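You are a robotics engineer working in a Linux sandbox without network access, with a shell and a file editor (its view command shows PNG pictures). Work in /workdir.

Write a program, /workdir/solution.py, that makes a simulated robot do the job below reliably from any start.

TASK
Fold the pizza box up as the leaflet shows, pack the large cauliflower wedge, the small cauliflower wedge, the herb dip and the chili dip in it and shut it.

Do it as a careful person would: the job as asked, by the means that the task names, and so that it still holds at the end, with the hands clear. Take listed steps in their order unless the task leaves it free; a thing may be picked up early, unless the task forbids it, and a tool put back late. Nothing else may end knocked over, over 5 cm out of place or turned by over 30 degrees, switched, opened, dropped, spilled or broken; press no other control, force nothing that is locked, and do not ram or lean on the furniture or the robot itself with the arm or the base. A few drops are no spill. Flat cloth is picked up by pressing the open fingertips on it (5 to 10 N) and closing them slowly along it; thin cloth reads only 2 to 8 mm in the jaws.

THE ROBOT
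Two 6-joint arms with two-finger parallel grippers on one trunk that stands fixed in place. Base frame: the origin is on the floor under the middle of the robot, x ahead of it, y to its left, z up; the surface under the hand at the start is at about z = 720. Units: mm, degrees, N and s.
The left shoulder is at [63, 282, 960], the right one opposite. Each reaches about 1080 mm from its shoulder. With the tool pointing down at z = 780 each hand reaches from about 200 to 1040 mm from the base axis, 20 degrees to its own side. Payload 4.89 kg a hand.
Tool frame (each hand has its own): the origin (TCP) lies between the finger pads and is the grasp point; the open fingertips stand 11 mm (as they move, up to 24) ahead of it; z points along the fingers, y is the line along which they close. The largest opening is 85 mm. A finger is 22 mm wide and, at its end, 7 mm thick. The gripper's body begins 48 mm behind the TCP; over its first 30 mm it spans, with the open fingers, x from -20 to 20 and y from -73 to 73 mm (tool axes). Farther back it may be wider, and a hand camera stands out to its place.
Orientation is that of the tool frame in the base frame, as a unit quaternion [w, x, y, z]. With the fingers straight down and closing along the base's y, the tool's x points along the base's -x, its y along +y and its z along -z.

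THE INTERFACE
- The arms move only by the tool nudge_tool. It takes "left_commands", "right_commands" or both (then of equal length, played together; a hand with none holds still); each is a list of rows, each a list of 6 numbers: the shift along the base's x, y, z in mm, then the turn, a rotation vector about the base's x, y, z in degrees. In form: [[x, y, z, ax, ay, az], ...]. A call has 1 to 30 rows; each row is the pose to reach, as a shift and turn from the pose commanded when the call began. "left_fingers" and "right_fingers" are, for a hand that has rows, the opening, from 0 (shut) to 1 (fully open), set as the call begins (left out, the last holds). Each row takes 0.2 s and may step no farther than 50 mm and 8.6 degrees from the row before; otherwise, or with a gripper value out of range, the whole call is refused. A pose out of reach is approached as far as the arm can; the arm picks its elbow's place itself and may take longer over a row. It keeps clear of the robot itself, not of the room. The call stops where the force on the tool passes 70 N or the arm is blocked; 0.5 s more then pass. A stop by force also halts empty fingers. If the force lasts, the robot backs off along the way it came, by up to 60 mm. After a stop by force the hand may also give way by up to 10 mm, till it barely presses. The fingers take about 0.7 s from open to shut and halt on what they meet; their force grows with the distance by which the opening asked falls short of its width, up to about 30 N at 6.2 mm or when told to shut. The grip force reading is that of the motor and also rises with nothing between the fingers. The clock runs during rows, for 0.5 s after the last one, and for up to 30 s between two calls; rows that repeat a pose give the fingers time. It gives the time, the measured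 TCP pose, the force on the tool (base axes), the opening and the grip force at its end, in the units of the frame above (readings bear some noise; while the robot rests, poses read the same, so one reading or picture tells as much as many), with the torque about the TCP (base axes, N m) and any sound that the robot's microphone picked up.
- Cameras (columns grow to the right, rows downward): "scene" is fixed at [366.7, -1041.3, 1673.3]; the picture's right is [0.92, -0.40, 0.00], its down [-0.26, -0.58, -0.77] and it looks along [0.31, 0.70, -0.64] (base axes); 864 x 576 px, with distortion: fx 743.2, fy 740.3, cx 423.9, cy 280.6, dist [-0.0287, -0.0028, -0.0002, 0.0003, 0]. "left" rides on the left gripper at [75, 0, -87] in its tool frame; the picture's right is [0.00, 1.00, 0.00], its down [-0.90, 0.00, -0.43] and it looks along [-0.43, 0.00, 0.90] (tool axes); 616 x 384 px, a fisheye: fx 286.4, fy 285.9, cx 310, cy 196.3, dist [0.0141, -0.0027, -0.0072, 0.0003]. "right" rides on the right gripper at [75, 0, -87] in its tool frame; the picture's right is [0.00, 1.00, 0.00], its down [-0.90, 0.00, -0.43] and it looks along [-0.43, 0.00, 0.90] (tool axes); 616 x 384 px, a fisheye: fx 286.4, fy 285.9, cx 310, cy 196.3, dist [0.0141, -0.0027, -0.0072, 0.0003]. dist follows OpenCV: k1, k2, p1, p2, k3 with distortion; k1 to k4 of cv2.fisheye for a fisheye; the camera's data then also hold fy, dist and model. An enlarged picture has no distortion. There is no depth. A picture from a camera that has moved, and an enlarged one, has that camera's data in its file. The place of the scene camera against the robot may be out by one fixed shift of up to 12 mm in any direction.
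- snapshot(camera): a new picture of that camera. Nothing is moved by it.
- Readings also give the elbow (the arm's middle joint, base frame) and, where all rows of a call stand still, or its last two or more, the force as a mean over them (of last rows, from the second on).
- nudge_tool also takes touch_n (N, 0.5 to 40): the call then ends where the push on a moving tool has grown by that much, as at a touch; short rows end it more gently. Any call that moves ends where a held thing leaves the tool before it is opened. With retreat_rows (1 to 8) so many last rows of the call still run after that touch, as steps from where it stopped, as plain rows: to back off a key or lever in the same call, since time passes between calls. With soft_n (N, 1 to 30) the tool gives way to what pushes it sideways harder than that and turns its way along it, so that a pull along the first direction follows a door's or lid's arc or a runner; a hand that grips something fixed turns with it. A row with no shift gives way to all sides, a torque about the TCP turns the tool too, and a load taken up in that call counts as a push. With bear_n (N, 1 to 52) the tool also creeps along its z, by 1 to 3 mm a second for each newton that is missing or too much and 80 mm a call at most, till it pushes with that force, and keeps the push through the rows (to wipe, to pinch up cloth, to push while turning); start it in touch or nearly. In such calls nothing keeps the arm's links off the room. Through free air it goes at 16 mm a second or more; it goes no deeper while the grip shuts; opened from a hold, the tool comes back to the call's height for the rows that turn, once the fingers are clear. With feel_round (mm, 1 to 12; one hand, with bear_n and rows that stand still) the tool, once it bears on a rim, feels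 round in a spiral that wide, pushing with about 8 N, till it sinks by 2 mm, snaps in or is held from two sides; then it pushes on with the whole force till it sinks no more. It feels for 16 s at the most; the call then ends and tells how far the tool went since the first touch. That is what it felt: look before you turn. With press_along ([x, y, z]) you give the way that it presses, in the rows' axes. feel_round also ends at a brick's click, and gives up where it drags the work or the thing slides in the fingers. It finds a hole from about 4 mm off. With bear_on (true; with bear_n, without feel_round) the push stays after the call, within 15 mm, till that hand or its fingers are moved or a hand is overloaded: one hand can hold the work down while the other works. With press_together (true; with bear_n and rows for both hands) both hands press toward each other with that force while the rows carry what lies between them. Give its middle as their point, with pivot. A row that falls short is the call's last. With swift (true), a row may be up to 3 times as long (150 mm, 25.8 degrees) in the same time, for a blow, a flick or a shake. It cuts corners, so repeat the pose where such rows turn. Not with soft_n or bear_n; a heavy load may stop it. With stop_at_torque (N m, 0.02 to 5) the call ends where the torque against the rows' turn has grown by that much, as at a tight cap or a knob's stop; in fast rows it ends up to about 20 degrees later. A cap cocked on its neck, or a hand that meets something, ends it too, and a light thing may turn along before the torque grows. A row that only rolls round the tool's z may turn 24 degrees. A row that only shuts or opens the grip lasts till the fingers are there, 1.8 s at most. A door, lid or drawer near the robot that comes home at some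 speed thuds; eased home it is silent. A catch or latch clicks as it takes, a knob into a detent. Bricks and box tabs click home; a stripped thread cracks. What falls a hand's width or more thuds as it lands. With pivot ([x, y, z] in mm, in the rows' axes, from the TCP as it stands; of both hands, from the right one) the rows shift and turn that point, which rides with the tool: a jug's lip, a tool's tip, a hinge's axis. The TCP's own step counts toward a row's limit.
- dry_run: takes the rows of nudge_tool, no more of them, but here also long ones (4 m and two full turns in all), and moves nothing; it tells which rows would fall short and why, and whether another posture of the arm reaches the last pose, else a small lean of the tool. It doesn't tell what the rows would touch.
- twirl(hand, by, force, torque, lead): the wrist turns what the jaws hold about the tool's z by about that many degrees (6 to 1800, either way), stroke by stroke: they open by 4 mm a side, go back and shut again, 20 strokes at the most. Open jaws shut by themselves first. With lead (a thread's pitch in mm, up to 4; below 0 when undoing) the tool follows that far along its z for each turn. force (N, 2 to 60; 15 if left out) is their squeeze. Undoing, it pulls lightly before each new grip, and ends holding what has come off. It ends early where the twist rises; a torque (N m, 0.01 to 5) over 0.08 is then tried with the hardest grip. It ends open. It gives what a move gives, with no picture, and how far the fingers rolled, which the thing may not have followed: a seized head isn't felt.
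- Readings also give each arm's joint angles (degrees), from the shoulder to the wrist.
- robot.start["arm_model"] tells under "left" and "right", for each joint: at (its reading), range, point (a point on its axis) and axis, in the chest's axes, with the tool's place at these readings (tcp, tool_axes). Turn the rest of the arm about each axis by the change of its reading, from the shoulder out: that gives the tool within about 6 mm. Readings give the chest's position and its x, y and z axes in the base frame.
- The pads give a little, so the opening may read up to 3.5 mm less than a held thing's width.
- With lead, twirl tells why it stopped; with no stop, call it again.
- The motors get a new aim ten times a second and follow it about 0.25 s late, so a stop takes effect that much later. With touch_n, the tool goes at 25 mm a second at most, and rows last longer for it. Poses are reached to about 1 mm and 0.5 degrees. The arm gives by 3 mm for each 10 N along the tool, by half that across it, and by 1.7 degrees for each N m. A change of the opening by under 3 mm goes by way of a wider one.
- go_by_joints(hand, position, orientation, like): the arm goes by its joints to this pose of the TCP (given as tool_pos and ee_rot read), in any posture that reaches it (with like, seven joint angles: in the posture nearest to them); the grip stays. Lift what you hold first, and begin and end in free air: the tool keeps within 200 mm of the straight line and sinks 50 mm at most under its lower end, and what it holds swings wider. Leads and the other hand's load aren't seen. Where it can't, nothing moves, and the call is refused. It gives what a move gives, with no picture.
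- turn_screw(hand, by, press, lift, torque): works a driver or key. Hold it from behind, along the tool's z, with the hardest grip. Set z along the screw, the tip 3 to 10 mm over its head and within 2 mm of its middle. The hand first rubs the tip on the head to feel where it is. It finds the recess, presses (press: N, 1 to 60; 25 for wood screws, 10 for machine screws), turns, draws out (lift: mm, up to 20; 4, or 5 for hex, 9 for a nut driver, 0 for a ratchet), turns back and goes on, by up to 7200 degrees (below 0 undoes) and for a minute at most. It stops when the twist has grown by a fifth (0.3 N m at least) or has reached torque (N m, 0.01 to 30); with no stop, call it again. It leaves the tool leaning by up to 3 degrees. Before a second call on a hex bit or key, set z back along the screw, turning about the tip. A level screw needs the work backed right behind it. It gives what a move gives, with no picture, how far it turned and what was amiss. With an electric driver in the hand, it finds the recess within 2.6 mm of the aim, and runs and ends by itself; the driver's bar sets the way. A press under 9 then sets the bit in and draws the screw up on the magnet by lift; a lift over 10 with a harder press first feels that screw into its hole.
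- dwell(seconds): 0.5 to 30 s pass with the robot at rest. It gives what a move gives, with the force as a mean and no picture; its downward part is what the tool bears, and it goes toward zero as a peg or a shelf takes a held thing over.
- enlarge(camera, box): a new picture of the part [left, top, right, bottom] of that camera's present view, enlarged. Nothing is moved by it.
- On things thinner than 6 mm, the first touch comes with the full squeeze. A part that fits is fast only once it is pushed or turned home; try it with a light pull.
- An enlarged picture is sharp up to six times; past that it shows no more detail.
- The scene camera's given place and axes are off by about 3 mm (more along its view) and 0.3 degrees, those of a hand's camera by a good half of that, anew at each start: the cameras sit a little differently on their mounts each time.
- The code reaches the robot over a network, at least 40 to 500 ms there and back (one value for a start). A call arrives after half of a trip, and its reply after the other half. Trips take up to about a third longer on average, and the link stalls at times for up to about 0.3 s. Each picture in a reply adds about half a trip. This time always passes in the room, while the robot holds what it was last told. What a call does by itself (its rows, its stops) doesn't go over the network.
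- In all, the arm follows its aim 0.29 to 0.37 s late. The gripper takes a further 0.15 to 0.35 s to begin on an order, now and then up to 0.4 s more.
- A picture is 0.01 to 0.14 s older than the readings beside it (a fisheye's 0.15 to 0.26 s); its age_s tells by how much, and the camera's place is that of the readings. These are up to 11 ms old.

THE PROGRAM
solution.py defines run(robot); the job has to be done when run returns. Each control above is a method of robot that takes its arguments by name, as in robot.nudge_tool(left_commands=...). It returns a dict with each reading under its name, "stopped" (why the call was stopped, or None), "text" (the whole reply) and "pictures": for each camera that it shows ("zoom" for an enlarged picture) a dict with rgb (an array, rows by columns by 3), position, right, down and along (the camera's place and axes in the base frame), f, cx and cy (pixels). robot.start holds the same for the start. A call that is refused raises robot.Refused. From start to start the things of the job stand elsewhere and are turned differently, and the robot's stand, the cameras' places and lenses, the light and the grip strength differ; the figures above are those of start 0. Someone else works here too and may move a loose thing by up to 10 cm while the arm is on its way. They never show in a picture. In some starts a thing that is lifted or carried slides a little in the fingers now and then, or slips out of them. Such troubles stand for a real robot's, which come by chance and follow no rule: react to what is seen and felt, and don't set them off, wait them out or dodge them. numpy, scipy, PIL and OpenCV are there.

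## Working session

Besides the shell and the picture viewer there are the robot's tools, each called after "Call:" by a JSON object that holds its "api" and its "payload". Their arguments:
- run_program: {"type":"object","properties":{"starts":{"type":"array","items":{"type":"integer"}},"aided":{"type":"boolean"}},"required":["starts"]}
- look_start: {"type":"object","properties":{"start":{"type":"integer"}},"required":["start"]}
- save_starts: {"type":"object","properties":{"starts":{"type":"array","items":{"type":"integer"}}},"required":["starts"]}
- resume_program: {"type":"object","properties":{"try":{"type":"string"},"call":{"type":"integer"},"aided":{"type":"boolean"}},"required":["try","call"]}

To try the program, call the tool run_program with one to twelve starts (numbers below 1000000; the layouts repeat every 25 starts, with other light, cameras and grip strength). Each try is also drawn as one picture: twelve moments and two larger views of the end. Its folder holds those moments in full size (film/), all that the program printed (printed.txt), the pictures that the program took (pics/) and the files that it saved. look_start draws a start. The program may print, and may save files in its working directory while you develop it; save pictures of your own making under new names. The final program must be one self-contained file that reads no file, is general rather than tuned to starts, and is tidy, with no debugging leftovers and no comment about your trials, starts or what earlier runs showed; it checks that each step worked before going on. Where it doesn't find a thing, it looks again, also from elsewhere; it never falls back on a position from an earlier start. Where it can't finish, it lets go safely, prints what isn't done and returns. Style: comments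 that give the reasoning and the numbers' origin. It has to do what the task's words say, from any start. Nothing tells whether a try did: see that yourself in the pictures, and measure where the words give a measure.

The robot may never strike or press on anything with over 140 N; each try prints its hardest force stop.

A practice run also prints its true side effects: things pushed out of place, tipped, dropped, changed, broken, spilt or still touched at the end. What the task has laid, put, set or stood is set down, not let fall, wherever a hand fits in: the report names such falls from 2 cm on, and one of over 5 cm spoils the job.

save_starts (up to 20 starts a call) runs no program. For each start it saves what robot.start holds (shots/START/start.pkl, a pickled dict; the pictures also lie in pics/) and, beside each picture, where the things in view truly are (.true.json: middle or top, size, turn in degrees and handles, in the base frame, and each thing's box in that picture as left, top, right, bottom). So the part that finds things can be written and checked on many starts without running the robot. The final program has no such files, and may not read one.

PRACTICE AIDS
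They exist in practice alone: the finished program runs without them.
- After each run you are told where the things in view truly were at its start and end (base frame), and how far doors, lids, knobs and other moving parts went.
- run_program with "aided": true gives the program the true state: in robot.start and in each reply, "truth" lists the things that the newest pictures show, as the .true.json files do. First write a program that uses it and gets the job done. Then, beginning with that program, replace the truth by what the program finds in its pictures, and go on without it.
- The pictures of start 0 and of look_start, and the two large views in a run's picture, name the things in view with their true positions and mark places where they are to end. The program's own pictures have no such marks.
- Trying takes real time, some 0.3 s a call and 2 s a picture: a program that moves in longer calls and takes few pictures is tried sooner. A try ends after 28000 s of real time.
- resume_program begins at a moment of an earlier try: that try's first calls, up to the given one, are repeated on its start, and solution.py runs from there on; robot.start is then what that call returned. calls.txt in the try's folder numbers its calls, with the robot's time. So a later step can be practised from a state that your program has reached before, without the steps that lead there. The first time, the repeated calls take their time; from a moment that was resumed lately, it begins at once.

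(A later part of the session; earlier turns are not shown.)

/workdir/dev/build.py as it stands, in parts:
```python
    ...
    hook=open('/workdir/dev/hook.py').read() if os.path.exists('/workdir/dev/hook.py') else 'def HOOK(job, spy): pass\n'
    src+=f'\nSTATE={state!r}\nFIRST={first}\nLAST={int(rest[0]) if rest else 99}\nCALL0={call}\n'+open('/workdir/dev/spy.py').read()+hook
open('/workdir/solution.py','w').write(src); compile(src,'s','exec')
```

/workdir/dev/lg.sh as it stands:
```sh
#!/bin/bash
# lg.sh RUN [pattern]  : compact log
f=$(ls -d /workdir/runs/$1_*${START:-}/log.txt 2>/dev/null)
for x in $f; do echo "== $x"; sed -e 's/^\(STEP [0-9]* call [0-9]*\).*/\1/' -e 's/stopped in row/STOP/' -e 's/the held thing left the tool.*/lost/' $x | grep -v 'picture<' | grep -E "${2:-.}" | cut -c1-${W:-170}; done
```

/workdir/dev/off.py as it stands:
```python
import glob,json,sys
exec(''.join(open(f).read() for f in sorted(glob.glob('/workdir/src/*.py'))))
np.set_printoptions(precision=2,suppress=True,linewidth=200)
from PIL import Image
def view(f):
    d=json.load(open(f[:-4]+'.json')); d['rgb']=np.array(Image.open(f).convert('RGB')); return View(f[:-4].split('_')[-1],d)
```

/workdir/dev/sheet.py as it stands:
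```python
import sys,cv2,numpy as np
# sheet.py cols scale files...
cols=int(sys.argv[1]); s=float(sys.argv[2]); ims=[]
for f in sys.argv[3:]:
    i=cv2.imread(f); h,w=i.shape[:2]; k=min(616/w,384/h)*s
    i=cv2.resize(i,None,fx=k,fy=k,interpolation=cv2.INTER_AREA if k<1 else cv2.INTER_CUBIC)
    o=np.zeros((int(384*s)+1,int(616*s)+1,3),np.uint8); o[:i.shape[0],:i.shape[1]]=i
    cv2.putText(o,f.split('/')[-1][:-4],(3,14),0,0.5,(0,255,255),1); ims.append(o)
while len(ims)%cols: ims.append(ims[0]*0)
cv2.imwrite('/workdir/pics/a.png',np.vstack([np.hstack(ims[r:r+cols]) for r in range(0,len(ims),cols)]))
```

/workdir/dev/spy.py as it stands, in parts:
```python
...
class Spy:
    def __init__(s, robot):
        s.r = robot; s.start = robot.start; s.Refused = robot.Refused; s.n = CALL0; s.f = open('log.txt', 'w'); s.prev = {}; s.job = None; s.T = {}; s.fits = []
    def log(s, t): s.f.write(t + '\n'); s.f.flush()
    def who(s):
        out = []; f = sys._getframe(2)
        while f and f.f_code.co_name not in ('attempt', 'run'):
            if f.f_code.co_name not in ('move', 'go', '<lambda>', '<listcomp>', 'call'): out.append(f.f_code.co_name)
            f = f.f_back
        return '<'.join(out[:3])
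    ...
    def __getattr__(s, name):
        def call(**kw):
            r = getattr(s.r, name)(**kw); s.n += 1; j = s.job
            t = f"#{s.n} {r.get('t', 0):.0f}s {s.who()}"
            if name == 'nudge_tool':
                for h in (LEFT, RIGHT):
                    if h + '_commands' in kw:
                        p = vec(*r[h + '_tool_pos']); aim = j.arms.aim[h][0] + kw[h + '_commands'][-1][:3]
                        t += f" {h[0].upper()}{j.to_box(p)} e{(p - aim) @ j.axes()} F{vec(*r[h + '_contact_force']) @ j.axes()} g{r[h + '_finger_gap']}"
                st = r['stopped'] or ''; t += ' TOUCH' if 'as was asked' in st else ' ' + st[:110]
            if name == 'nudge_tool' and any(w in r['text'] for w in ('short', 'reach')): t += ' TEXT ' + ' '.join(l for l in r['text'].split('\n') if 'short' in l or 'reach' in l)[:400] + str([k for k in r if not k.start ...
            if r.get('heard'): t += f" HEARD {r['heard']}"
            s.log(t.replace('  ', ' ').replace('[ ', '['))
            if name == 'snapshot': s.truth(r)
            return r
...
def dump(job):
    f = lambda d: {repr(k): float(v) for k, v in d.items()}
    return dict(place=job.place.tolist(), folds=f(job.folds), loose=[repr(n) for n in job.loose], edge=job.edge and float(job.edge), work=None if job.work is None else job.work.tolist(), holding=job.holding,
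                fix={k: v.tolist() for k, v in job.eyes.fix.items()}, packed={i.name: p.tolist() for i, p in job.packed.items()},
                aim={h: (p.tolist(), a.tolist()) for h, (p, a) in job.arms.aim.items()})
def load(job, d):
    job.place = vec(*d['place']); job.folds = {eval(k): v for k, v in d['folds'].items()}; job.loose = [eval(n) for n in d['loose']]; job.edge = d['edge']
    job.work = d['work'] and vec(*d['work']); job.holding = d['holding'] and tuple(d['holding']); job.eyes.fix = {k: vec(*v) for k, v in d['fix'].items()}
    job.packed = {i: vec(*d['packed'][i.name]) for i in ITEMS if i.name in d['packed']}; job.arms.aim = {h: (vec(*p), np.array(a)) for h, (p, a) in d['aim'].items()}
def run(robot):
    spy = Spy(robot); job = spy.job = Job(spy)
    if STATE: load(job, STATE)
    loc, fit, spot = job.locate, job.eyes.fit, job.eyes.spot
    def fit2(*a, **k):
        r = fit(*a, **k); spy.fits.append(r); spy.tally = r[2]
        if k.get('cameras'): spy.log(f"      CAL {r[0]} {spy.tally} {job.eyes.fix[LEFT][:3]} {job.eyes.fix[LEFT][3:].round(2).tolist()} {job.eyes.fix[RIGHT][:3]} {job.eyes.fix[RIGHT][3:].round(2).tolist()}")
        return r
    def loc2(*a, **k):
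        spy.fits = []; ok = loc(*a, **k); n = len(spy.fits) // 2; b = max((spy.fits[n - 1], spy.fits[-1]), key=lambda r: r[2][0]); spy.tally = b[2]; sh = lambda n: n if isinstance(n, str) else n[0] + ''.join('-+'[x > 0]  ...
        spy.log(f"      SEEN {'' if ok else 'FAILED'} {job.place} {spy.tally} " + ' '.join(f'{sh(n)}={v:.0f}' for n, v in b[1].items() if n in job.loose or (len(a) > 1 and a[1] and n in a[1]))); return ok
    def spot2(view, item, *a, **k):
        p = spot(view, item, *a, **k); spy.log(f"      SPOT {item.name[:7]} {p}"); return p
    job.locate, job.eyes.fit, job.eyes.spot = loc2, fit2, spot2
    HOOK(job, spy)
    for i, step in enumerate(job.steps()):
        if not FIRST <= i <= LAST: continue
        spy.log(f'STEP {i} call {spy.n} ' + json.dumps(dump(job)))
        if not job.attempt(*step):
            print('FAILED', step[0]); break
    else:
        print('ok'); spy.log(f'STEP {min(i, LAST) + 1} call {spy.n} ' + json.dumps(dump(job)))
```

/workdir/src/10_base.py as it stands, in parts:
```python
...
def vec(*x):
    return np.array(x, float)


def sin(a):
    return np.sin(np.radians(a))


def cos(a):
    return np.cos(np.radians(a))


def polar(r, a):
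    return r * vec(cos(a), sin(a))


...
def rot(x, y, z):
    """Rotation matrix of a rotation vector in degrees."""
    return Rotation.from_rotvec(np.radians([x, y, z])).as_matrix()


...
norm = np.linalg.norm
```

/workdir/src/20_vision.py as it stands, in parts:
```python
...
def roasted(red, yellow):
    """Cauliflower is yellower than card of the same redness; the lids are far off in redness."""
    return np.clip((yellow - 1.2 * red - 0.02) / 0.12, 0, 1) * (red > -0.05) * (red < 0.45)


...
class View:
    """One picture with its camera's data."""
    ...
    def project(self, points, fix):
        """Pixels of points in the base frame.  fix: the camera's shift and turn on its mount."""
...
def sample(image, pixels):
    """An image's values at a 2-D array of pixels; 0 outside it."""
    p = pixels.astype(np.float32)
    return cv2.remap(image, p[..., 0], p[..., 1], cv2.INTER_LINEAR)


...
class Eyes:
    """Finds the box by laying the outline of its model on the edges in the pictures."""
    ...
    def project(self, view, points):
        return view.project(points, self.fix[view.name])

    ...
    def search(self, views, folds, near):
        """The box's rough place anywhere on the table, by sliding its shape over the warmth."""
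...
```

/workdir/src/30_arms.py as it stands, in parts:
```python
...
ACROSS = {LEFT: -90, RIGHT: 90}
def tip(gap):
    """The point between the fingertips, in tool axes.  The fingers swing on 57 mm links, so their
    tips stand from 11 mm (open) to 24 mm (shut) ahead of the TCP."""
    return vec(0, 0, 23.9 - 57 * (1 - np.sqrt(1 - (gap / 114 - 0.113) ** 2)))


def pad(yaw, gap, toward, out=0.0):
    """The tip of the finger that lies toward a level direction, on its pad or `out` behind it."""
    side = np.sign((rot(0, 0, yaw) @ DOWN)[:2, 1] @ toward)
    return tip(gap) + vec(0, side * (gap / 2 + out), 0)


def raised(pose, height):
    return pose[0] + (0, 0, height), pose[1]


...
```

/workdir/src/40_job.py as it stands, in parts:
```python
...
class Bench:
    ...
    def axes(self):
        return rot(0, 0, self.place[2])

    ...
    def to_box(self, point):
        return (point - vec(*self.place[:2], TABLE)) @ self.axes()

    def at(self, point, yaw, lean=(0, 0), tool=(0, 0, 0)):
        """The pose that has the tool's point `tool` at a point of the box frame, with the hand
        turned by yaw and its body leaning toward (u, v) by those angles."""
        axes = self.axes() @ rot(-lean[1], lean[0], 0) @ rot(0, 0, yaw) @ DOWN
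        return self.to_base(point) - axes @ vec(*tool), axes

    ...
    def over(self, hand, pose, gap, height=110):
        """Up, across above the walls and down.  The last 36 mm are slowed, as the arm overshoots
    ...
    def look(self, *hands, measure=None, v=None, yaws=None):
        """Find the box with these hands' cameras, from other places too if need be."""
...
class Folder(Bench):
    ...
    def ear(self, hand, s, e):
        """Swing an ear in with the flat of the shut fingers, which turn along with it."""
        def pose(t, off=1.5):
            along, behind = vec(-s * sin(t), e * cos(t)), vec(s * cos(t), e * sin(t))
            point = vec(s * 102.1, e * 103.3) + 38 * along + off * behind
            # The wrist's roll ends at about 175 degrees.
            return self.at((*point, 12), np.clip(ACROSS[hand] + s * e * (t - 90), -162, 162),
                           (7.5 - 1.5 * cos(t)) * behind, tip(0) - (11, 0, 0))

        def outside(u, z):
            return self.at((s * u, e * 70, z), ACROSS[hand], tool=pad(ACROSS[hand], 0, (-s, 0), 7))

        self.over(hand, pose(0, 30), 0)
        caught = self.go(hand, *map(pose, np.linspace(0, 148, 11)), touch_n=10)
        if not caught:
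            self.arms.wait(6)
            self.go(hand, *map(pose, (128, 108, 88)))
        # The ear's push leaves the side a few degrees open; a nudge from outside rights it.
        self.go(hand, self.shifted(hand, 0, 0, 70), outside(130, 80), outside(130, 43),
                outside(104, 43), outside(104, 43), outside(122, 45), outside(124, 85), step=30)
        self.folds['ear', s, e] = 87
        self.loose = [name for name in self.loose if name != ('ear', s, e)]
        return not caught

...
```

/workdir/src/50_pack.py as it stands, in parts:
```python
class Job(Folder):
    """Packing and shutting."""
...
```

View /workdir/pics/a.png

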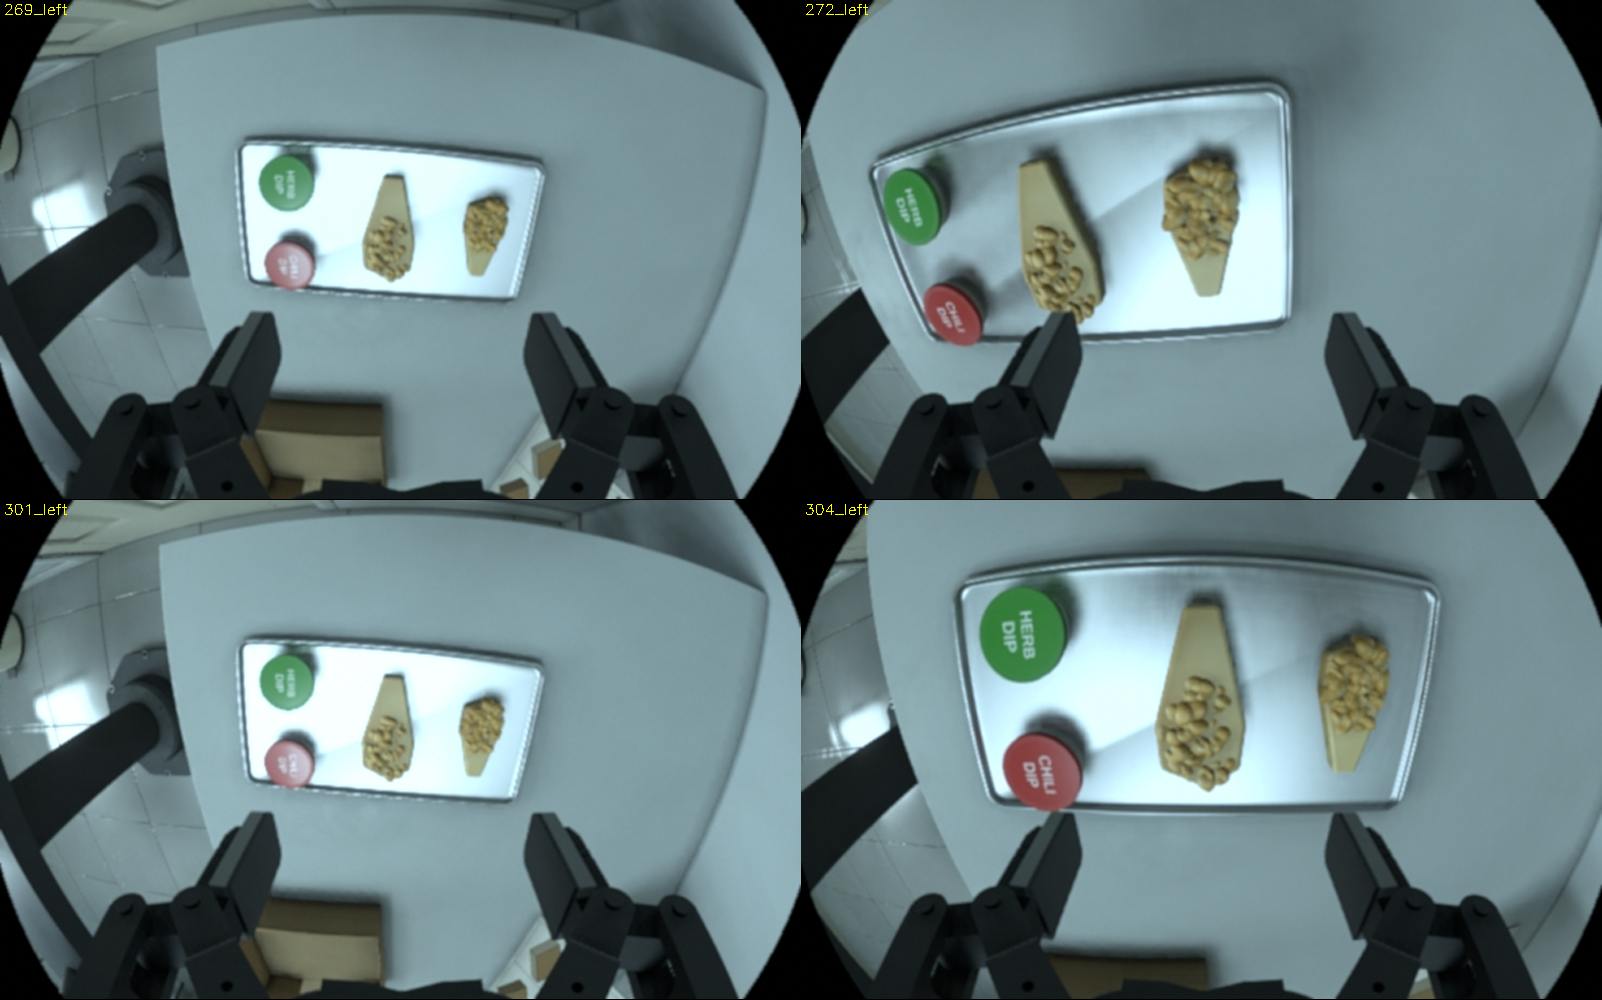

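```bash
cd /workdir; cat > /tmp/c.py <<'E'
exec(open('/workdir/dev/off.py').read())
for f in ('269','272','304'):
    v=view(f'runs/052_start5/pics/{f}_left.png')
    seen=v.logs[v.lit>0]; logs=v.logs-np.median(seen-seen[:,1:2],0)
    red=logs[...,0]-logs[...,1]; yel=logs[...,1]-logs[...,2]
    pts={'269':[(303,150),(298,190),(375,175),(370,202),(260,335),(210,325)],'272':[(185,145),(200,205),(310,150),(315,215)],'304':[(310,100),(305,170),(425,140),(415,195)]}[f]
    print(f,[(round(float(red[y-2:y+3,x-2:x+3].mean()),2),round(float(yel[y-2:y+3,x-2:x+3].mean()),2)) for x,y in pts])
    cv2.imwrite(f'/tmp/{f}.png',(roasted(red,yel)*v.lit*255).astype(np.uint8))
E
python3 /tmp/c.py; python3 dev/sheet.py 2 1 /tmp/269.png /tmp/272.png /tmp/304.png; START=start4 W=200 dev/lg.sh 052 | sed -n '/STEP 8/,/STEP 9/p' | head -30;  START=start11 W=200 dev/lg.sh 052 | sed -n '/STEP 8/,/STEP 9/p' | head -30
```

```text
269 [(0.12, 0.22), (0.2, 0.35), (0.21, 0.41), (0.12, 0.25), (0.18, 0.26), (0.2, 0.31)]
272 [(0.12, 0.25), (0.2, 0.35), (0.21, 0.41), (0.11, 0.22)]
304 [(0.13, 0.27), (0.26, 0.52), (0.25, 0.51), (0.12, 0.26)]
STEP 8 call 279
#280 649s survey<pack L[131. 410. 251.7] e[1. -0.  1.7] F[-0. -0.2 0. ] g85.0 
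      TRUE box [707.0, -73.0, 721.0] 1 tilt 0 | 
      SPOT herb di [955.5 229.5   0. ]
      SPOT chili d [984.1 305.7   0. ]
#282 652s over<pick<pack L[253.7 297.9 122.5] e[0.9 -0.2 -0.9] F[0.6 -0.8 0.5] g85.0 
#283 653s wait<pick<pack
      TRUE box [707.0, -73.0, 721.0] 1 tilt 0 | 
      SPOT herb di [955.5 229.5   0. ]
#285 656s pick<pack L[253. 298.2 58.3] e[0.2 0.1 -1.1] F[-0.1 1.1 0.5] g66.1 
#286 658s pick<pack L[251.9 297.7 34.5] e[-0.9 -0.4 1.1] F[-0.9 0.1 0.8] g66.1 
#287 661s grip<pick<pack L[251.8 297.7 34.3] e[-0.7 -0.3 0.6] F[0.6 -0.1 -0.9] g40.5 
#288 663s grip<let_go L[251.8 297.7 34.3] e[-0.6 -0.2 0.4] F[-0.5 0.3 -0.4] g52.3 
#289 664s rise<let_go L[252.1 296.6 119.4] e[-0.1 -1.3 -0.6] F[-0.7 0.7 0.4] g52.3 
#290 667s survey<pack L[129.5 412.1 249.2] e[-0.5 2.1 -0.8] F[-0.4 0.5 -0.1] g85.5 
      TRUE box [707.0, -73.0, 721.0] 1 tilt 0 |  herb di([948.0, 262.0, 734.0], 82.0, 0)
      SPOT herb di [947.9 260.    0. ]
      SPOT chili d [984.1 305.7   0. ]
#292 670s over<pick<pack L[245.8 328.7 122.2] e[0.2 -0. -1.2] F[-0.6 0.6 0.2] g85.5 
#293 671s wait<pick<pack
      TRUE box [707.0, -73.0, 721.0] 1 tilt 0 | 
      SPOT herb di [947.9 260.    0. ]
#295 673s pick<pack L[244.5 327.7 59. ] e[-1.1 -1. -0.4] F[-0.7 0.8 -0.8] g66.2 
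#296 675s pick<pack L[244.4 328.5 33.2] e[-1.2 -0.2 -0.2] F[0.3 -0.5 0.4] g66.2 
#297 678s grip<pick<pack L[244.4 328.5 33.5] e[-0.9 -0.1 0.1] F[-0.1 -0.4 0.7] g51.3 
#298 684s pack L[-35.9 -59. 111.5] e[0.1 1. 1. ] F[0.2 1.1 -0.8] g51.3 
      TRUE box [707.0, -73.0, 721.0] 1 tilt 0 |  herb di([671.0, -129.0, 812.0], 82.0, 0)
      SEEN  [706.6 -73.4   0.9] [265 265] flap=63 wing-=94 wing+=95
#300 687s set_down<pack L[-35.3 -60.  55.4] e[0.7 0. -0.1] F[-0.7 0.3 0. ] g51.3 
#301 689s set_down<pack L[-35.4 -59.9 32.3] e[0.6 0.1 9.8] F[-0.5 -0.4 1.4] g51.3 TOUCH
STEP 8 call 248
#249 547s survey<pack L[130.4 411.4 248.9] e[0.4 1.4 -1.1] F[1. -0.2 0.6] g85.5 
      TRUE box [715.0, -86.0, 721.0] -1 tilt 0 | 
      SPOT herb di [734.7 342.5   0. ]
      SPOT chili d [725.  258.7   0. ]
#251 550s over<pick<pack L[9.7 427.7 123.1] e[-0.5 1. -0.3] F[-0.7 -0.3 -0.6] g85.5 
#252 550s wait<pick<pack
      TRUE box [715.0, -86.0, 721.0] -1 tilt 0 | 
      SPOT herb di [735.7 341.5   0. ]
#254 553s pick<pack L[10.6 425.1 59.9] e[-0.7 -0.6 0.5] F[0.1 -0.3 -0.3] g66.4 
#255 555s pick<pack L[12.6 425.7 42. ] e[1.3 0. 8.6] F[-0.3 0.3 1.3] g66.4 TOUCH
#256 556s rise<let_go L[11.7 425.7 119.7] e[0.5 0.1 -0.3] F[0.5 0.5 0.6] g66.4 
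#257 558s survey<pack L[128.9 409.5 249.9] e[-1.1 -0.5 -0.1] F[0.3 -0.3 0.3] g85.2 
      TRUE box [715.0, -86.0, 721.0] -1 tilt 0 |  herb di([752.0, 317.0, 734.0], -94.0, 0)
      SPOT herb di [752.3 317.2   0. ]
      SPOT chili d [725.  258.7   0. ]
#259 560s over<pick<pack L[28.6 401.9 124.3] e[0.2 0.2 0.9] F[-0.3 -0.  0.2] g85.2 
#260 561s wait<pick<pack
      TRUE box [715.0, -86.0, 721.0] -1 tilt 0 | 
      SPOT herb di [752.3 316.2   0. ]
#262 563s pick<pack L[28.8 400.5 59.4] e[0.5 -0.2 -0. ] F[0.2 -0.8 0.9] g66.4 
#263 565s pick<pack L[28.8 400.7 33.4] e[0.4 -0. -0. ] F[0.3 -0.8 0.1] g66.4 
#264 567s grip<pick<pack L[28.9 400.7 33.8] e[0.4 -0.  0.4] F[0. -0.4 0.5] g51.6 
#265 573s pack L[-36. -60.3 110.3] e[-0. -0.3 -0.5] F[-1.  0.1 0.5] g51.6 
      TRUE box [715.0, -86.0, 721.0] -1 tilt 0 |  herb di([678.0, -142.0, 811.0], -94.0, 0)
      SEEN  [714.8 -85.7  -1.4] [283 284] flap=63 wing-=95 wing+=94
#267 575s set_down<pack L[-36. -59.8 55.3] e[-0.  0.2 -0.5] F[-1.3 -0.5 -0.7] g51.6 
#268 577s set_down<pack L[-35.7 -60.3 32.9] e[0.3 -0.3 10.1] F[0.3 0. 0.6] g51.6 TOUCH
#269 580s grip<set_down<pack L[-35.8 -60.3 32.9] e[0.2 -0.3 0. ] F[0.5 -0.1 -0.5] g59.9 
#270 581s set_down<pack L[-35.9 -59.4 112.3] e[0.  0.7 -0.6] F[-0.8 0.4 0.3] g59.9 
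```

View /workdir/pics/a.png

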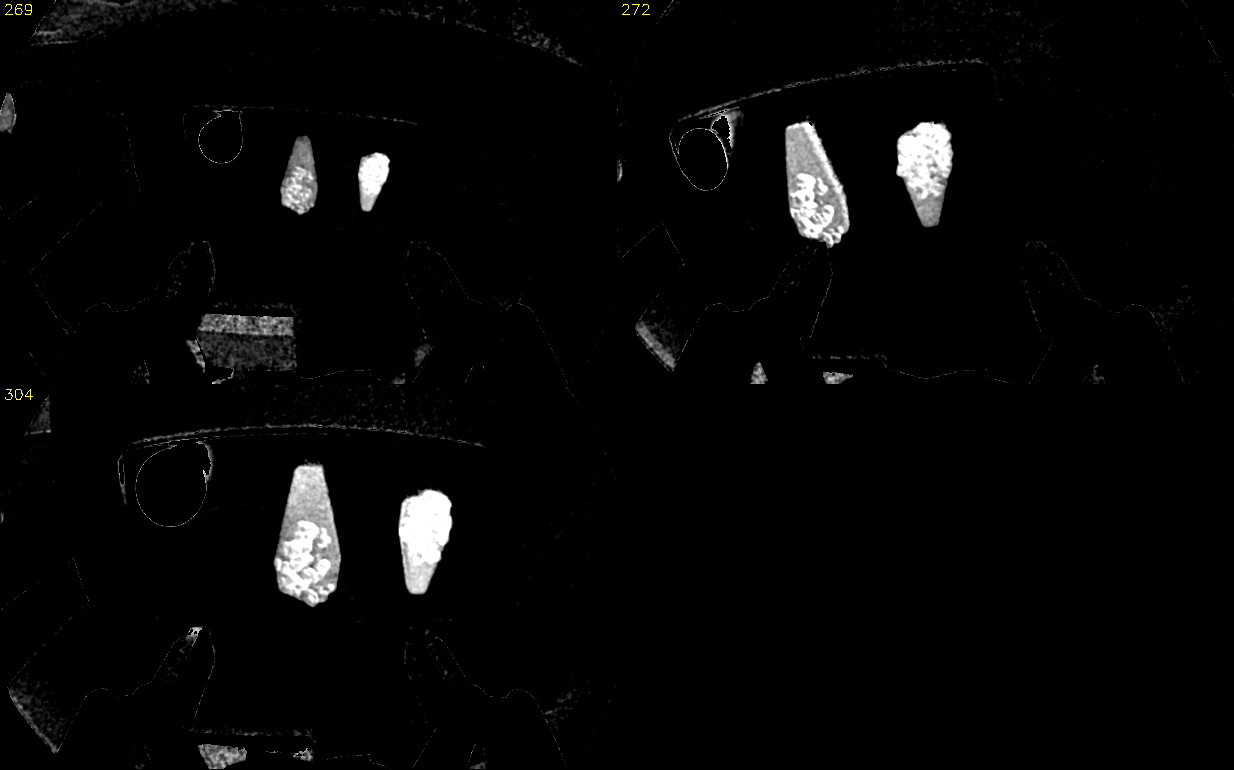

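```bash
cd /workdir; python3 dev/ts.py 050 052; W=150 dev/lg.sh 052 '^==|HEARD|front_lock<' | grep -v 'unload' | cut -c1-150 | grep -E '==|HEARD' 
```

```text
large false 93 [(0.64, 544.8, '050_start0//307'), (0.6, 76.6, '052_start11/333'), (0.58, 76.1, '052_start11/316'), (0.57, 73.2, '052_start11/291'), (0.5, 472.3, '052_start10/301')]
large true 66 [(0.45, 2.3, '052_start5//301'), (0.45, 4.4, '052_start9//265'), (0.49, 1.1, '052_start4//295'), (0.49, 1.4, '050_start3//273'), (0.49, 2.0, '052_start11/274')]
small false 76 [(0.34, 528.5, '050_start1//303'), (0.33, 491.6, '052_start9//281'), (0.32, 484.8, '052_start6//281'), (0.31, 485.6, '050_start2//295'), (0.29, 523.5, '052_start4//308')]
small true 83 [(0.45, 4.3, '052_start4//295'), (0.47, 3.2, '050_start2//283'), (0.52, 3.0, '052_start9//283'), (0.54, 3.6, '052_start9//265'), (0.55, 1.5, '052_start10/304')]
herb  false 57 [(0.0, 870.0, '050_start2//277'), (0.0, 842.9, '052_start4//290'), (0.0, 787.2, '052_start3//260'), (0.0, 780.9, '050_start2//295'), (0.0, 779.2, '050_start2//313')]
herb  true 102 [(0.49, 3.4, '050_start2//283'), (0.5, 2.1, '052_start4//295'), (0.54, 10.0, '052_start11/296'), (0.57, 0.2, '052_start11/305'), (0.57, 2.0, '050_start1//332')]
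chili false 44 [(0.01, 665.7, '052_start11/256'), (0.01, 381.4, '052_start6//281'), (0.01, 161.9, '052_start5//351'), (0.0, 842.4, '050_start2//295'), (0.0, 840.8, '050_start2//313')]
chili true 115 [(0.56, 2.9, '052_start11/322'), (0.57, 1.5, '050_start3//329'), (0.62, 1.4, '050_start1//354'), (0.62, 2.5, '052_start4//313'), (0.63, 3.6, '052_start4//339')]
== /workdir/runs/052_start10/log.txt
#153 362s bear<front_lock<front R[-66.4 97.5 83.5] e[0.2 -0.1 -1.9] F[-5.3 -3.7 22.3] g0.0 HEARD click, click
== /workdir/runs/052_start11/log.txt
#133 304s bear<front_lock<front R[-65.5 97.6 83.3] e[0.6 0.1 10.5] F[-5.3 -3.5 31.6] g0.2 HEARD click, click
== /workdir/runs/052_start3/log.txt
#135 358s bear<front_lock<front R[-66.4 97.2 83.4] e[-0.2 -0.2 -1.5] F[-4.3 -2.2 23.3] g0.2 HEARD click, click
== /workdir/runs/052_start4/log.txt
#165 388s bear<front_lock<front R[-66.1 97.2 83.4] e[0.1 -0.3 -1. ] F[-4.1 -3.1 22. ] g0.2 HEARD click, click
== /workdir/runs/052_start5/log.txt
#141 375s bear<front_lock<front R[-65.9 97.9 83.4] e[0.4 0.5 -1.4] F[-4.4 -1.5 22.7] g0.0 HEARD click, click
== /workdir/runs/052_start6/log.txt
#140 345s bear<front_lock<front R[-66.8 96.6 83.2] e[-0.5 -1. 10.9] F[-6.4 -5.6 30.4] g0.0 HEARD click, click
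== /workdir/runs/052_start7/log.txt
== /workdir/runs/052_start9/log.txt
#143 326s bear<front_lock<front R[-66.2 97.6 83.3] e[-0.1 0.2 -1.9] F[-4.4 -2.2 22.6] g0.0 HEARD click, click
```

```bash
cd /workdir; for s in 3 4 5 6 9 10 11; do echo "== $s"; START=start$s W=400 dev/lg.sh 052 | sed -n '/STEP 3/,/STEP 4/p' | grep -E 'TRUE|wait<front_over' | cut -c1-160; START=start$s W=400 dev/lg.sh 052 | grep TRUE | tail -1;  done
```

```text
== 3
      TRUE box [706.0, -115.0, 721.0] 0 tilt 0 | FW=38.8 IW=11.9 WT=3.6
#130 345s wait<front_over<front
      TRUE box [707.0, -114.0, 722.0] 0 tilt 0 | FW=89.5 IW=84.3 LFE=89.6 LS=89.8 RFE=89.6 WT=94.9
      TRUE box [707.0, -114.0, 722.0] 0 tilt 0 | 
      TRUE box [704.0, -115.0, 721.0] 0 tilt 0 | 
== 4
      TRUE box [703.0, -73.0, 721.0] 1 tilt 0 | FW=38.9 IW=11.6 WT=3.6
#157 365s wait<front_over<front
#158 369s wait<front_over<front
#159 373s wait<front_over<front
#160 376s wait<front_over<front
      TRUE box [704.0, -73.0, 722.0] 1 tilt 0 | FW=89.5 IW=84.4 LFE=89.6 LS=89.8 RFE=89.6 WT=94.8
      TRUE box [704.0, -73.0, 722.0] 1 tilt 0 | 
      TRUE box [708.0, -70.0, 721.0] 1 tilt 0 | 
== 5
      TRUE box [703.0, -135.0, 721.0] 0 tilt 0 | FW=39.3 IW=9.4 WT=5.7
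#135 359s wait<front_over<front
#136 363s wait<front_over<front
      TRUE box [704.0, -134.0, 722.0] 1 tilt 0 | FW=89.5 IW=84.4 LFE=89.6 LS=89.8 RFE=89.6 WT=94.9
      TRUE box [704.0, -134.0, 722.0] 1 tilt 0 | 
      TRUE box [707.0, -132.0, 721.0] 1 tilt 0 | 
== 6
      TRUE box [706.0, -119.0, 721.0] -1 tilt 0 | FW=38.5 IW=9.7 WT=6.5
      TRUE box [707.0, -119.0, 722.0] -1 tilt 0 | FW=89.5 IW=84.4 LFE=89.6 LS=89.8 RFE=89.6 WT=94.9
      TRUE box [707.0, -119.0, 722.0] -1 tilt 0 | 
      TRUE box [712.0, -118.0, 721.0] -1 tilt 0 | 
== 9
      TRUE box [704.0, -100.0, 721.0] 0 tilt 0 | FW=38.9 IW=8.6 WT=6.5
#136 308s wait<front_over<front
#137 312s wait<front_over<front
#138 316s wait<front_over<front
      TRUE box [705.0, -100.0, 722.0] 0 tilt 0 | FW=89.5 IW=84.3 LFE=89.6 LS=90.1 RFE=89.6 WT=94.9
      TRUE box [705.0, -100.0, 722.0] 0 tilt 0 | 
      TRUE box [709.0, -96.0, 721.0] 0 tilt 0 | 
== 10
      TRUE box [702.0, -124.0, 721.0] 1 tilt 0 | FW=38.6 IW=11.1 WT=4.5
      TRUE box [703.0, -124.0, 722.0] 0 tilt 0 | FW=89.5 IW=85.6 LFE=89.6 LS=89.6 RFE=89.6 WT=93.7
      TRUE box [703.0, -124.0, 722.0] 0 tilt 0 | 
      TRUE box [708.0, -124.0, 721.0] 0 tilt 0 | 
== 11
      TRUE box [708.0, -85.0, 721.0] -1 tilt 0 | FW=38.7 IW=9.8 WT=4.9
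      TRUE box [709.0, -84.0, 722.0] -1 tilt 0 | FW=89.5 IW=84.4 LFE=89.6 LS=89.8 RFE=89.6 WT=94.8
      TRUE box [709.0, -84.0, 722.0] -1 tilt 0 | 
      TRUE box [704.0, -85.0, 721.0] 0 tilt 0 | RBE=89.5
```

```bash
cd /workdir; ls runs/052_start9 runs/052_start9/film; cat runs/052_start9/*.txt | head -0; ls -la runs/052_start9 | head -20
```

```text
runs/052_start9:
calls.txt
film
film.png
log.txt
pics
printed.txt
solution.py

runs/052_start9/film:
00_0s.png
01_26s.png
02_59s.png
03_93s.png
04_117s.png
05_163s.png
06_227s.png
07_288s.png
08_361s.png
09_447s.png
10_585s.png
11_714s.png
total 1504
drwxr-xr-x  4 agent agent    4096 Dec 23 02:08 .
drwxr-xr-x 63 agent agent    4096 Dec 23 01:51 ..
-rw-r--r--  1 agent agent    7177 Jan  1  1970 calls.txt
drwxr-xr-x  2 agent agent    4096 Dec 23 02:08 film
-rw-r--r--  1 agent agent 1385690 Jan  1  1970 film.png
-rw-r--r--  1 agent agent   48791 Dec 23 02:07 log.txt
drwxr-xr-x  2 agent agent    4096 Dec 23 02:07 pics
-rw-r--r--  1 agent agent       3 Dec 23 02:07 printed.txt
-rw-r--r--  1 agent agent   71996 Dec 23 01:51 solution.py
```

View /workdir/runs/052_start9/film.png

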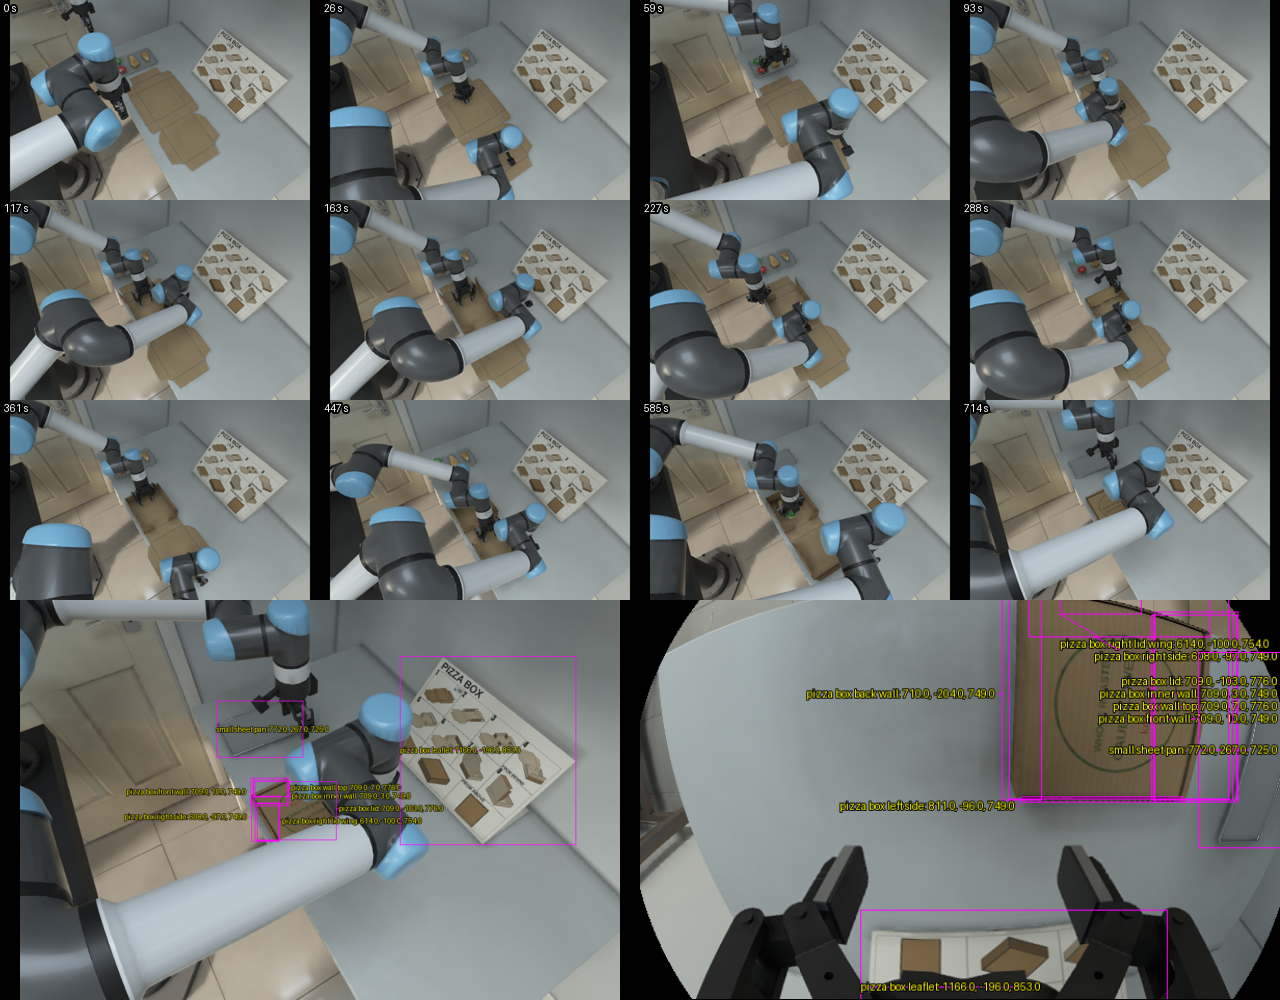

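```bash
cd /workdir; ls shots/0 shots/0/pics; python3 - <<'E'
import json,glob,numpy as np
edge=[528,585,545,585,595,595,592,632,632,597,597,587]
for s in range(12):
    T={}
    for f in glob.glob(f'shots/{s}/**/*.true.json',recursive=True):
        d=json.load(open(f)); d=d if isinstance(d,list) else d.get('things',d)
        for t in d: T[t['name']]=t
    b=T['pizza box']; p=T['small sheet pan']; l=T.get('pizza box leaflet')
    a=np.radians(p['yaw']); sz=p['size']
    c=np.array([[i*sz[0]/2,j*sz[1]/2] for i in(-1,1) for j in(-1,1)])@np.array([[np.cos(a),np.sin(a)],[-np.sin(a),np.cos(a)]])+p['centre'][:2]
    print(s,'edge',edge[s],'box',b['centre'][:2],b['yaw']%360-180,'pan',p['centre'][:2],p['yaw'],sz[:2],'ymin',c[:,1].min().round(),'xr',c[:,0].min().round(),c[:,0].max().round(),'leaf',l and (l['centre'],l['yaw']), [ (T[n]['centre'][:2]) for n in T if 'dip' in n or 'wedge' in n])
E
```

```text
shots/0:
pics
start.pkl

shots/0/pics:
000_left.json
000_left.png
000_left.true.json
000_right.json
000_right.png
000_right.true.json
000_scene.json
000_scene.png
000_scene.true.jsonTraceback (most recent call last):
  File "<stdin>", line 8, in <module>
KeyError: 'small sheet pan'
```

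```bash
cd /workdir; cat > dev/lay2.py <<'E'
import json,glob,numpy as np
edge=[528,585,545,585,595,595,592,632,632,597,597,587]
for s in range(12):
    T={}
    for f in glob.glob(f'/workdir/shots/{s}/**/*.true.json',recursive=True):
        d=json.load(open(f)); d=d if isinstance(d,list) else d.get('things',d)
        for t in d: T[t['name']]=t
    pn=[n for n in T if not any(w in n for w in('pizza','dip','wedge'))]
    b=T['pizza box']; l=T.get('pizza box leaflet'); out=''
    for n in pn:
        p=T[n]; a=np.radians(p['yaw']); sz=p['size']
        c=np.array([[i*sz[0]/2,j*sz[1]/2] for i in(-1,1) for j in(-1,1)])@np.array([[np.cos(a),np.sin(a)],[-np.sin(a),np.cos(a)]])+p['centre'][:2]
        out+=f" {n} {p['centre'][:2]} {p['yaw']} {sz} ymin {c[:,1].min():.0f} x {c[:,0].min():.0f}..{c[:,0].max():.0f}"
    print(s,'edge',edge[s],'box',b['centre'][:2],b['yaw']%360-180,out,'leaf',l and (l['centre'][:2],l['yaw']), 'maxx',max([T[n]['centre'][0] for n in T if 'dip' in n or 'wedge' in n]+[0]))
E
python3 dev/lay2.py
```

```text
Traceback (most recent call last):
  File "/workdir/dev/lay2.py", line 11, in <module>
    p=T[n]; a=np.radians(p['yaw']); sz=p['size']
                         ~^^^^^^^
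KeyError: 'yaw'
```

```bash
cd /workdir; sed -i "s/pn=\[n for n in T if not/pn=[n for n in T if 'yaw' in T[n] and not/" dev/lay2.py; python3 dev/lay2.py
```

```text
0 edge 528 box [728.0, -59.0] -1.0  leaf None maxx 1025.0
1 edge 585 box [736.0, -64.0] -5.0  small sheet pan [770.0, 291.0] -76.0 [155.0, 290.0, 10.0] ymin 181 x 611..929 leaf None maxx 861.0
2 edge 545 box [724.0, -69.0] 0.0  leaf None maxx 961.0
3 edge 585 box [728.0, -89.0] -3.0  leaf None maxx 910.0
4 edge 595 box [739.0, -22.0] 5.0  leaf None maxx 983.0
5 edge 595 box [741.0, -101.0] 4.0  small sheet pan [816.0, 223.0] -95.0 [155.0, 290.0, 10.0] ymin 133 x 665..967 leaf None maxx 909.0
6 edge 592 box [736.0, -89.0] -7.0  leaf None maxx 918.0
7 edge 632 box [800.0, -81.0] -16.0  leaf None maxx 974.0
8 edge 632 box [807.0, 50.0] -16.0  small sheet pan [880.0, 364.0] 87.0 [155.0, 290.0, 10.0] ymin 279 x 731..1029 leaf None maxx 972.0
9 edge 597 box [789.0, -66.0] 0.0  small sheet pan [772.0, 267.0] -93.0 [155.0, 290.0, 10.0] ymin 182 x 623..921 leaf None maxx 864.0
10 edge 597 box [738.0, -92.0] 10.0  small sheet pan [825.0, 284.0] -71.0 [155.0, 290.0, 10.0] ymin 164 x 663..987 leaf None maxx 913.0
11 edge 587 box [819.0, -53.0] -11.0  small sheet pan [820.0, 291.0] -96.0 [155.0, 290.0, 10.0] ymin 199 x 668..972 leaf None maxx 912.0
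```

```bash
cd /workdir
python3 - <<'E'
import re
p='/workdir/src/40_job.py'; s=open(p).read()
old=s[s.index("        def pose(t, off=1.5):"):s.index("        self.over(hand, pose(0, 30), 0)")]
new='''        # Leaning along the card, toward the hand's own side, leaves the contact as it is and
        # brings the far front corner 30 mm nearer to the end of the left arm's reach.
        def pose(t, off=1.5):
            along, behind = vec(-s * sin(t), e * cos(t)), vec(s * cos(t), e * sin(t))
            point = vec(s * 102.1, e * 103.3) + 38 * along + off * behind
            # A small lean away keeps the fingers' wide upper part off the ear.
            lean = (7.5 - 1.5 * cos(t)) * behind + 18 * np.clip((75 - t) / 45, 0, 1) * along
            # The wrist's roll ends at about 175 degrees.
            return self.at((*point, 12), np.clip(ACROSS[hand] + s * e * (t - 90), -162, 162), lean,
                           tip(0) - (11, 0, 0))

        def outside(u, z):
            return self.at((s * u, e * 70, z), ACROSS[hand], (0, e * 18),
                           pad(ACROSS[hand], 0, (-s, 0), 7))

'''
s=s.replace(old,new); open(p,'w').write(s)
p='/workdir/dev/spy.py'; s=open(p).read()
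s=s.replace("                        t += f\" {h[0]","                        s.rows += [(s.step, s.who(), h, j.to_box(j.arms.aim[h][0] + c[:3]), j.axes().T @ rot(*c[3:]) @ j.arms.aim[h][1], j.place.copy()) for c in kw[h + '_commands']]\n                        t += f\" {h[0]")
s=s.replace("s.fits = []\n","s.fits = []; s.rows = []; s.step = 0\n",1)
s=s.replace("        spy.log(f'STEP {i} call {spy.n} '","        spy.step = i; spy.log(f'STEP {i} call {spy.n} '")
s+="    import pickle; pickle.dump(spy.rows, open('rows.pkl', 'wb'))\n"
open(p,'w').write(s)
E
cat > dev/reach.py <<'E'
"""margin of reach (mm) and joint 6 for a UR-like arm"""
import numpy as np
def margin(hand,p,A):
    sg=1 if hand=='left' else -1
    z=A[:,2]; W=p-242*z-np.array([60,420*sg,960]); r=np.hypot(W[0],W[1]); d4=134
    # the wrist lies d4 to the inner side of the arm's plane
    pan=np.arctan2(W[1],W[0])+sg*np.arcsin(d4/r); f=np.array([np.cos(pan),np.sin(pan),0]); n=np.array([-np.sin(pan),np.cos(pan),0])
    a5=np.cross(n,z); a5/=np.linalg.norm(a5); a5*=-1 if a5@np.cross(n,[0,0,-1.])<0 and False else 1
    a5*= np.sign(np.cross(n,[0,0,-1.])@f)
    J=W-100*a5
    return 817-np.hypot(J@f,J[2])
E
cat > /tmp/r.py <<'E'
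exec(open('/workdir/dev/off.py').read()); exec(open('/workdir/dev/reach.py').read())
class R: start={h+k:v for h in('left','right') for k,v in (('_tool_pos',[500,0,1000]),('_ee_rot',[0,0,1,0]))}
j=Job(R())
for place in ((726,-113,-1),(726,-135,0),(745,-135,0),(700,-160,0)):
    j.place=vec(*place); rec=[]
    j.go=lambda hand,*path,**k: rec.extend(path) or [j.arms.aim.__setitem__(hand,path[-1])] and False
    j.arms.wait=lambda s:None
    j.ear('left',1,1)
    print(place,[round(margin('left',*p)) for p in rec])
# the pose that was short by 8 mm
j.place=vec(726,-113,-1); print(margin('left',*raised(j.at((102.1+30,141.3,12),-162,(6,0),tip(0)-(11,0,0)),75)))
E
python3 /tmp/r.py
```

```text
(726, -113, -1) [25, 25, 30, 31, 31, 31, 32, 59, 90, 119, 119, 109, 92, 99, 105, 107, 105, 99, 106, 106, 99, 93, 30, 33, 57, 57, 40, 35]
(726, -135, 0) [35, 22, 22, 27, 28, 28, 28, 29, 55, 86, 114, 113, 102, 85, 92, 97, 99, 96, 88, 97, 98, 91, 85, 24, 27, 50, 50, 34, 29]
(745, -135, 0) [28, 5, 5, 9, 10, 10, 11, 11, 37, 68, 96, 96, 85, 68, 75, 80, 82, 79, 72, 81, 81, 75, 68, 7, 10, 33, 33, 17, 12]
(700, -160, 0) [11, 37, 37, 41, 42, 43, 43, 43, 70, 100, 127, 125, 113, 96, 102, 107, 107, 104, 96, 106, 107, 102, 95, 35, 38, 61, 61, 45, 40]
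-8.080075096080236
```

```bash
cd /workdir; cat > dev/tcol.py <<'E'
import re,pickle
exec(open('/workdir/dev/off.py').read())
rows=[]; cases=[]
for run in sorted(sum((glob.glob(f'/workdir/runs/{a}*') for a in sys.argv[1:]),[])):
    pics=sorted(p for p in glob.glob(run+'/pics/*.png') if not p.split('/')[-1].startswith('000')); L=open(run+'/log.txt').read().split('\n')
    idx=[i for i,l in enumerate(L) if 'picture<' in l]; pics=pics[-len(idx):]; T={}; box=None
    for i,p in zip(idx,pics):
        for n,c,y in re.findall(r'(large|small c|herb|chili)[^(\[]*\((\[[^\]]*\]), (-?[\d.]+)',L[i+1]): T[n[:5].strip()]=vec(*eval(c),float(y))
        m=re.search(r'box (\[[^\]]*\]) (-?\d+)',L[i+1])
        if m: box=vec(*eval(m[1])[:2],float(m[2]))
        if 'pack' not in L[i] or 'left' not in p: continue
        cases.append((p,L[i].split()[2],dict(T),box))
pickle.dump(cases,open('/tmp/cases.pkl','wb'))
e=Eyes()
for p,who,T,box in cases:
    v=view(p); v=View('left',v.data); seen=v.logs[v.lit>0]; logs=v.logs-np.median(seen-seen[:,1:2],0)
    def col(pts):
        px=e.project(v,np.array(pts)[None]); 
        if (sample(v.lit,px)<.9).any(): return None
        l=sample(logs.astype(np.float32),px)[0].mean(0); return l[0]-l[1],l[1]-l[2]
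    d=[(a,b) for a in(-4,0,4) for b in(-4,0,4)]
    for n,Ln in(('large',107),('small',84)):
        if n in T and T[n][2]<740:
            for part,f in(('stem',-.25),('head',.25)):
                c=col([(*(T[n][:2]+polar(f*Ln,T[n][3])+x),742) for x in d])
                if c: rows.append((part+('box' if T[n][1]<box[1]+110 else 'pan'),*c))
    if 'look' in who:
        for u,w in((0,-20),(0,70),(-85,0),(85,0),(0,-200)):
            c=col([(box[0]+u+x[0]/2,box[1]+w+x[1]/2,723) for x in d])
            if c: rows.append(('card',*c))
im=np.full((800,800,3),255,np.uint8); C={'card':(0,0,0),'stembox':(0,0,255),'headbox':(0,160,255),'stempan':(255,0,0),'headpan':(0,180,0)}
for k in range(9): cv2.line(im,(k*100,0),(k*100,799),(220,)*3); cv2.line(im,(0,k*100),(799,k*100),(220,)*3)
for n,r,y in rows: cv2.circle(im,(int(r*1000),int(799-y*1000)),3,C[n],-1)
for o in(.02,.14): cv2.line(im,(0,int(799-o*1000)),(500,int(799-(o+.6)*1000)),(128,0,128))
cv2.imwrite('/workdir/pics/a.png',im); print(len(rows))
E
python3 dev/tcol.py 050 052
```

```text
759
```

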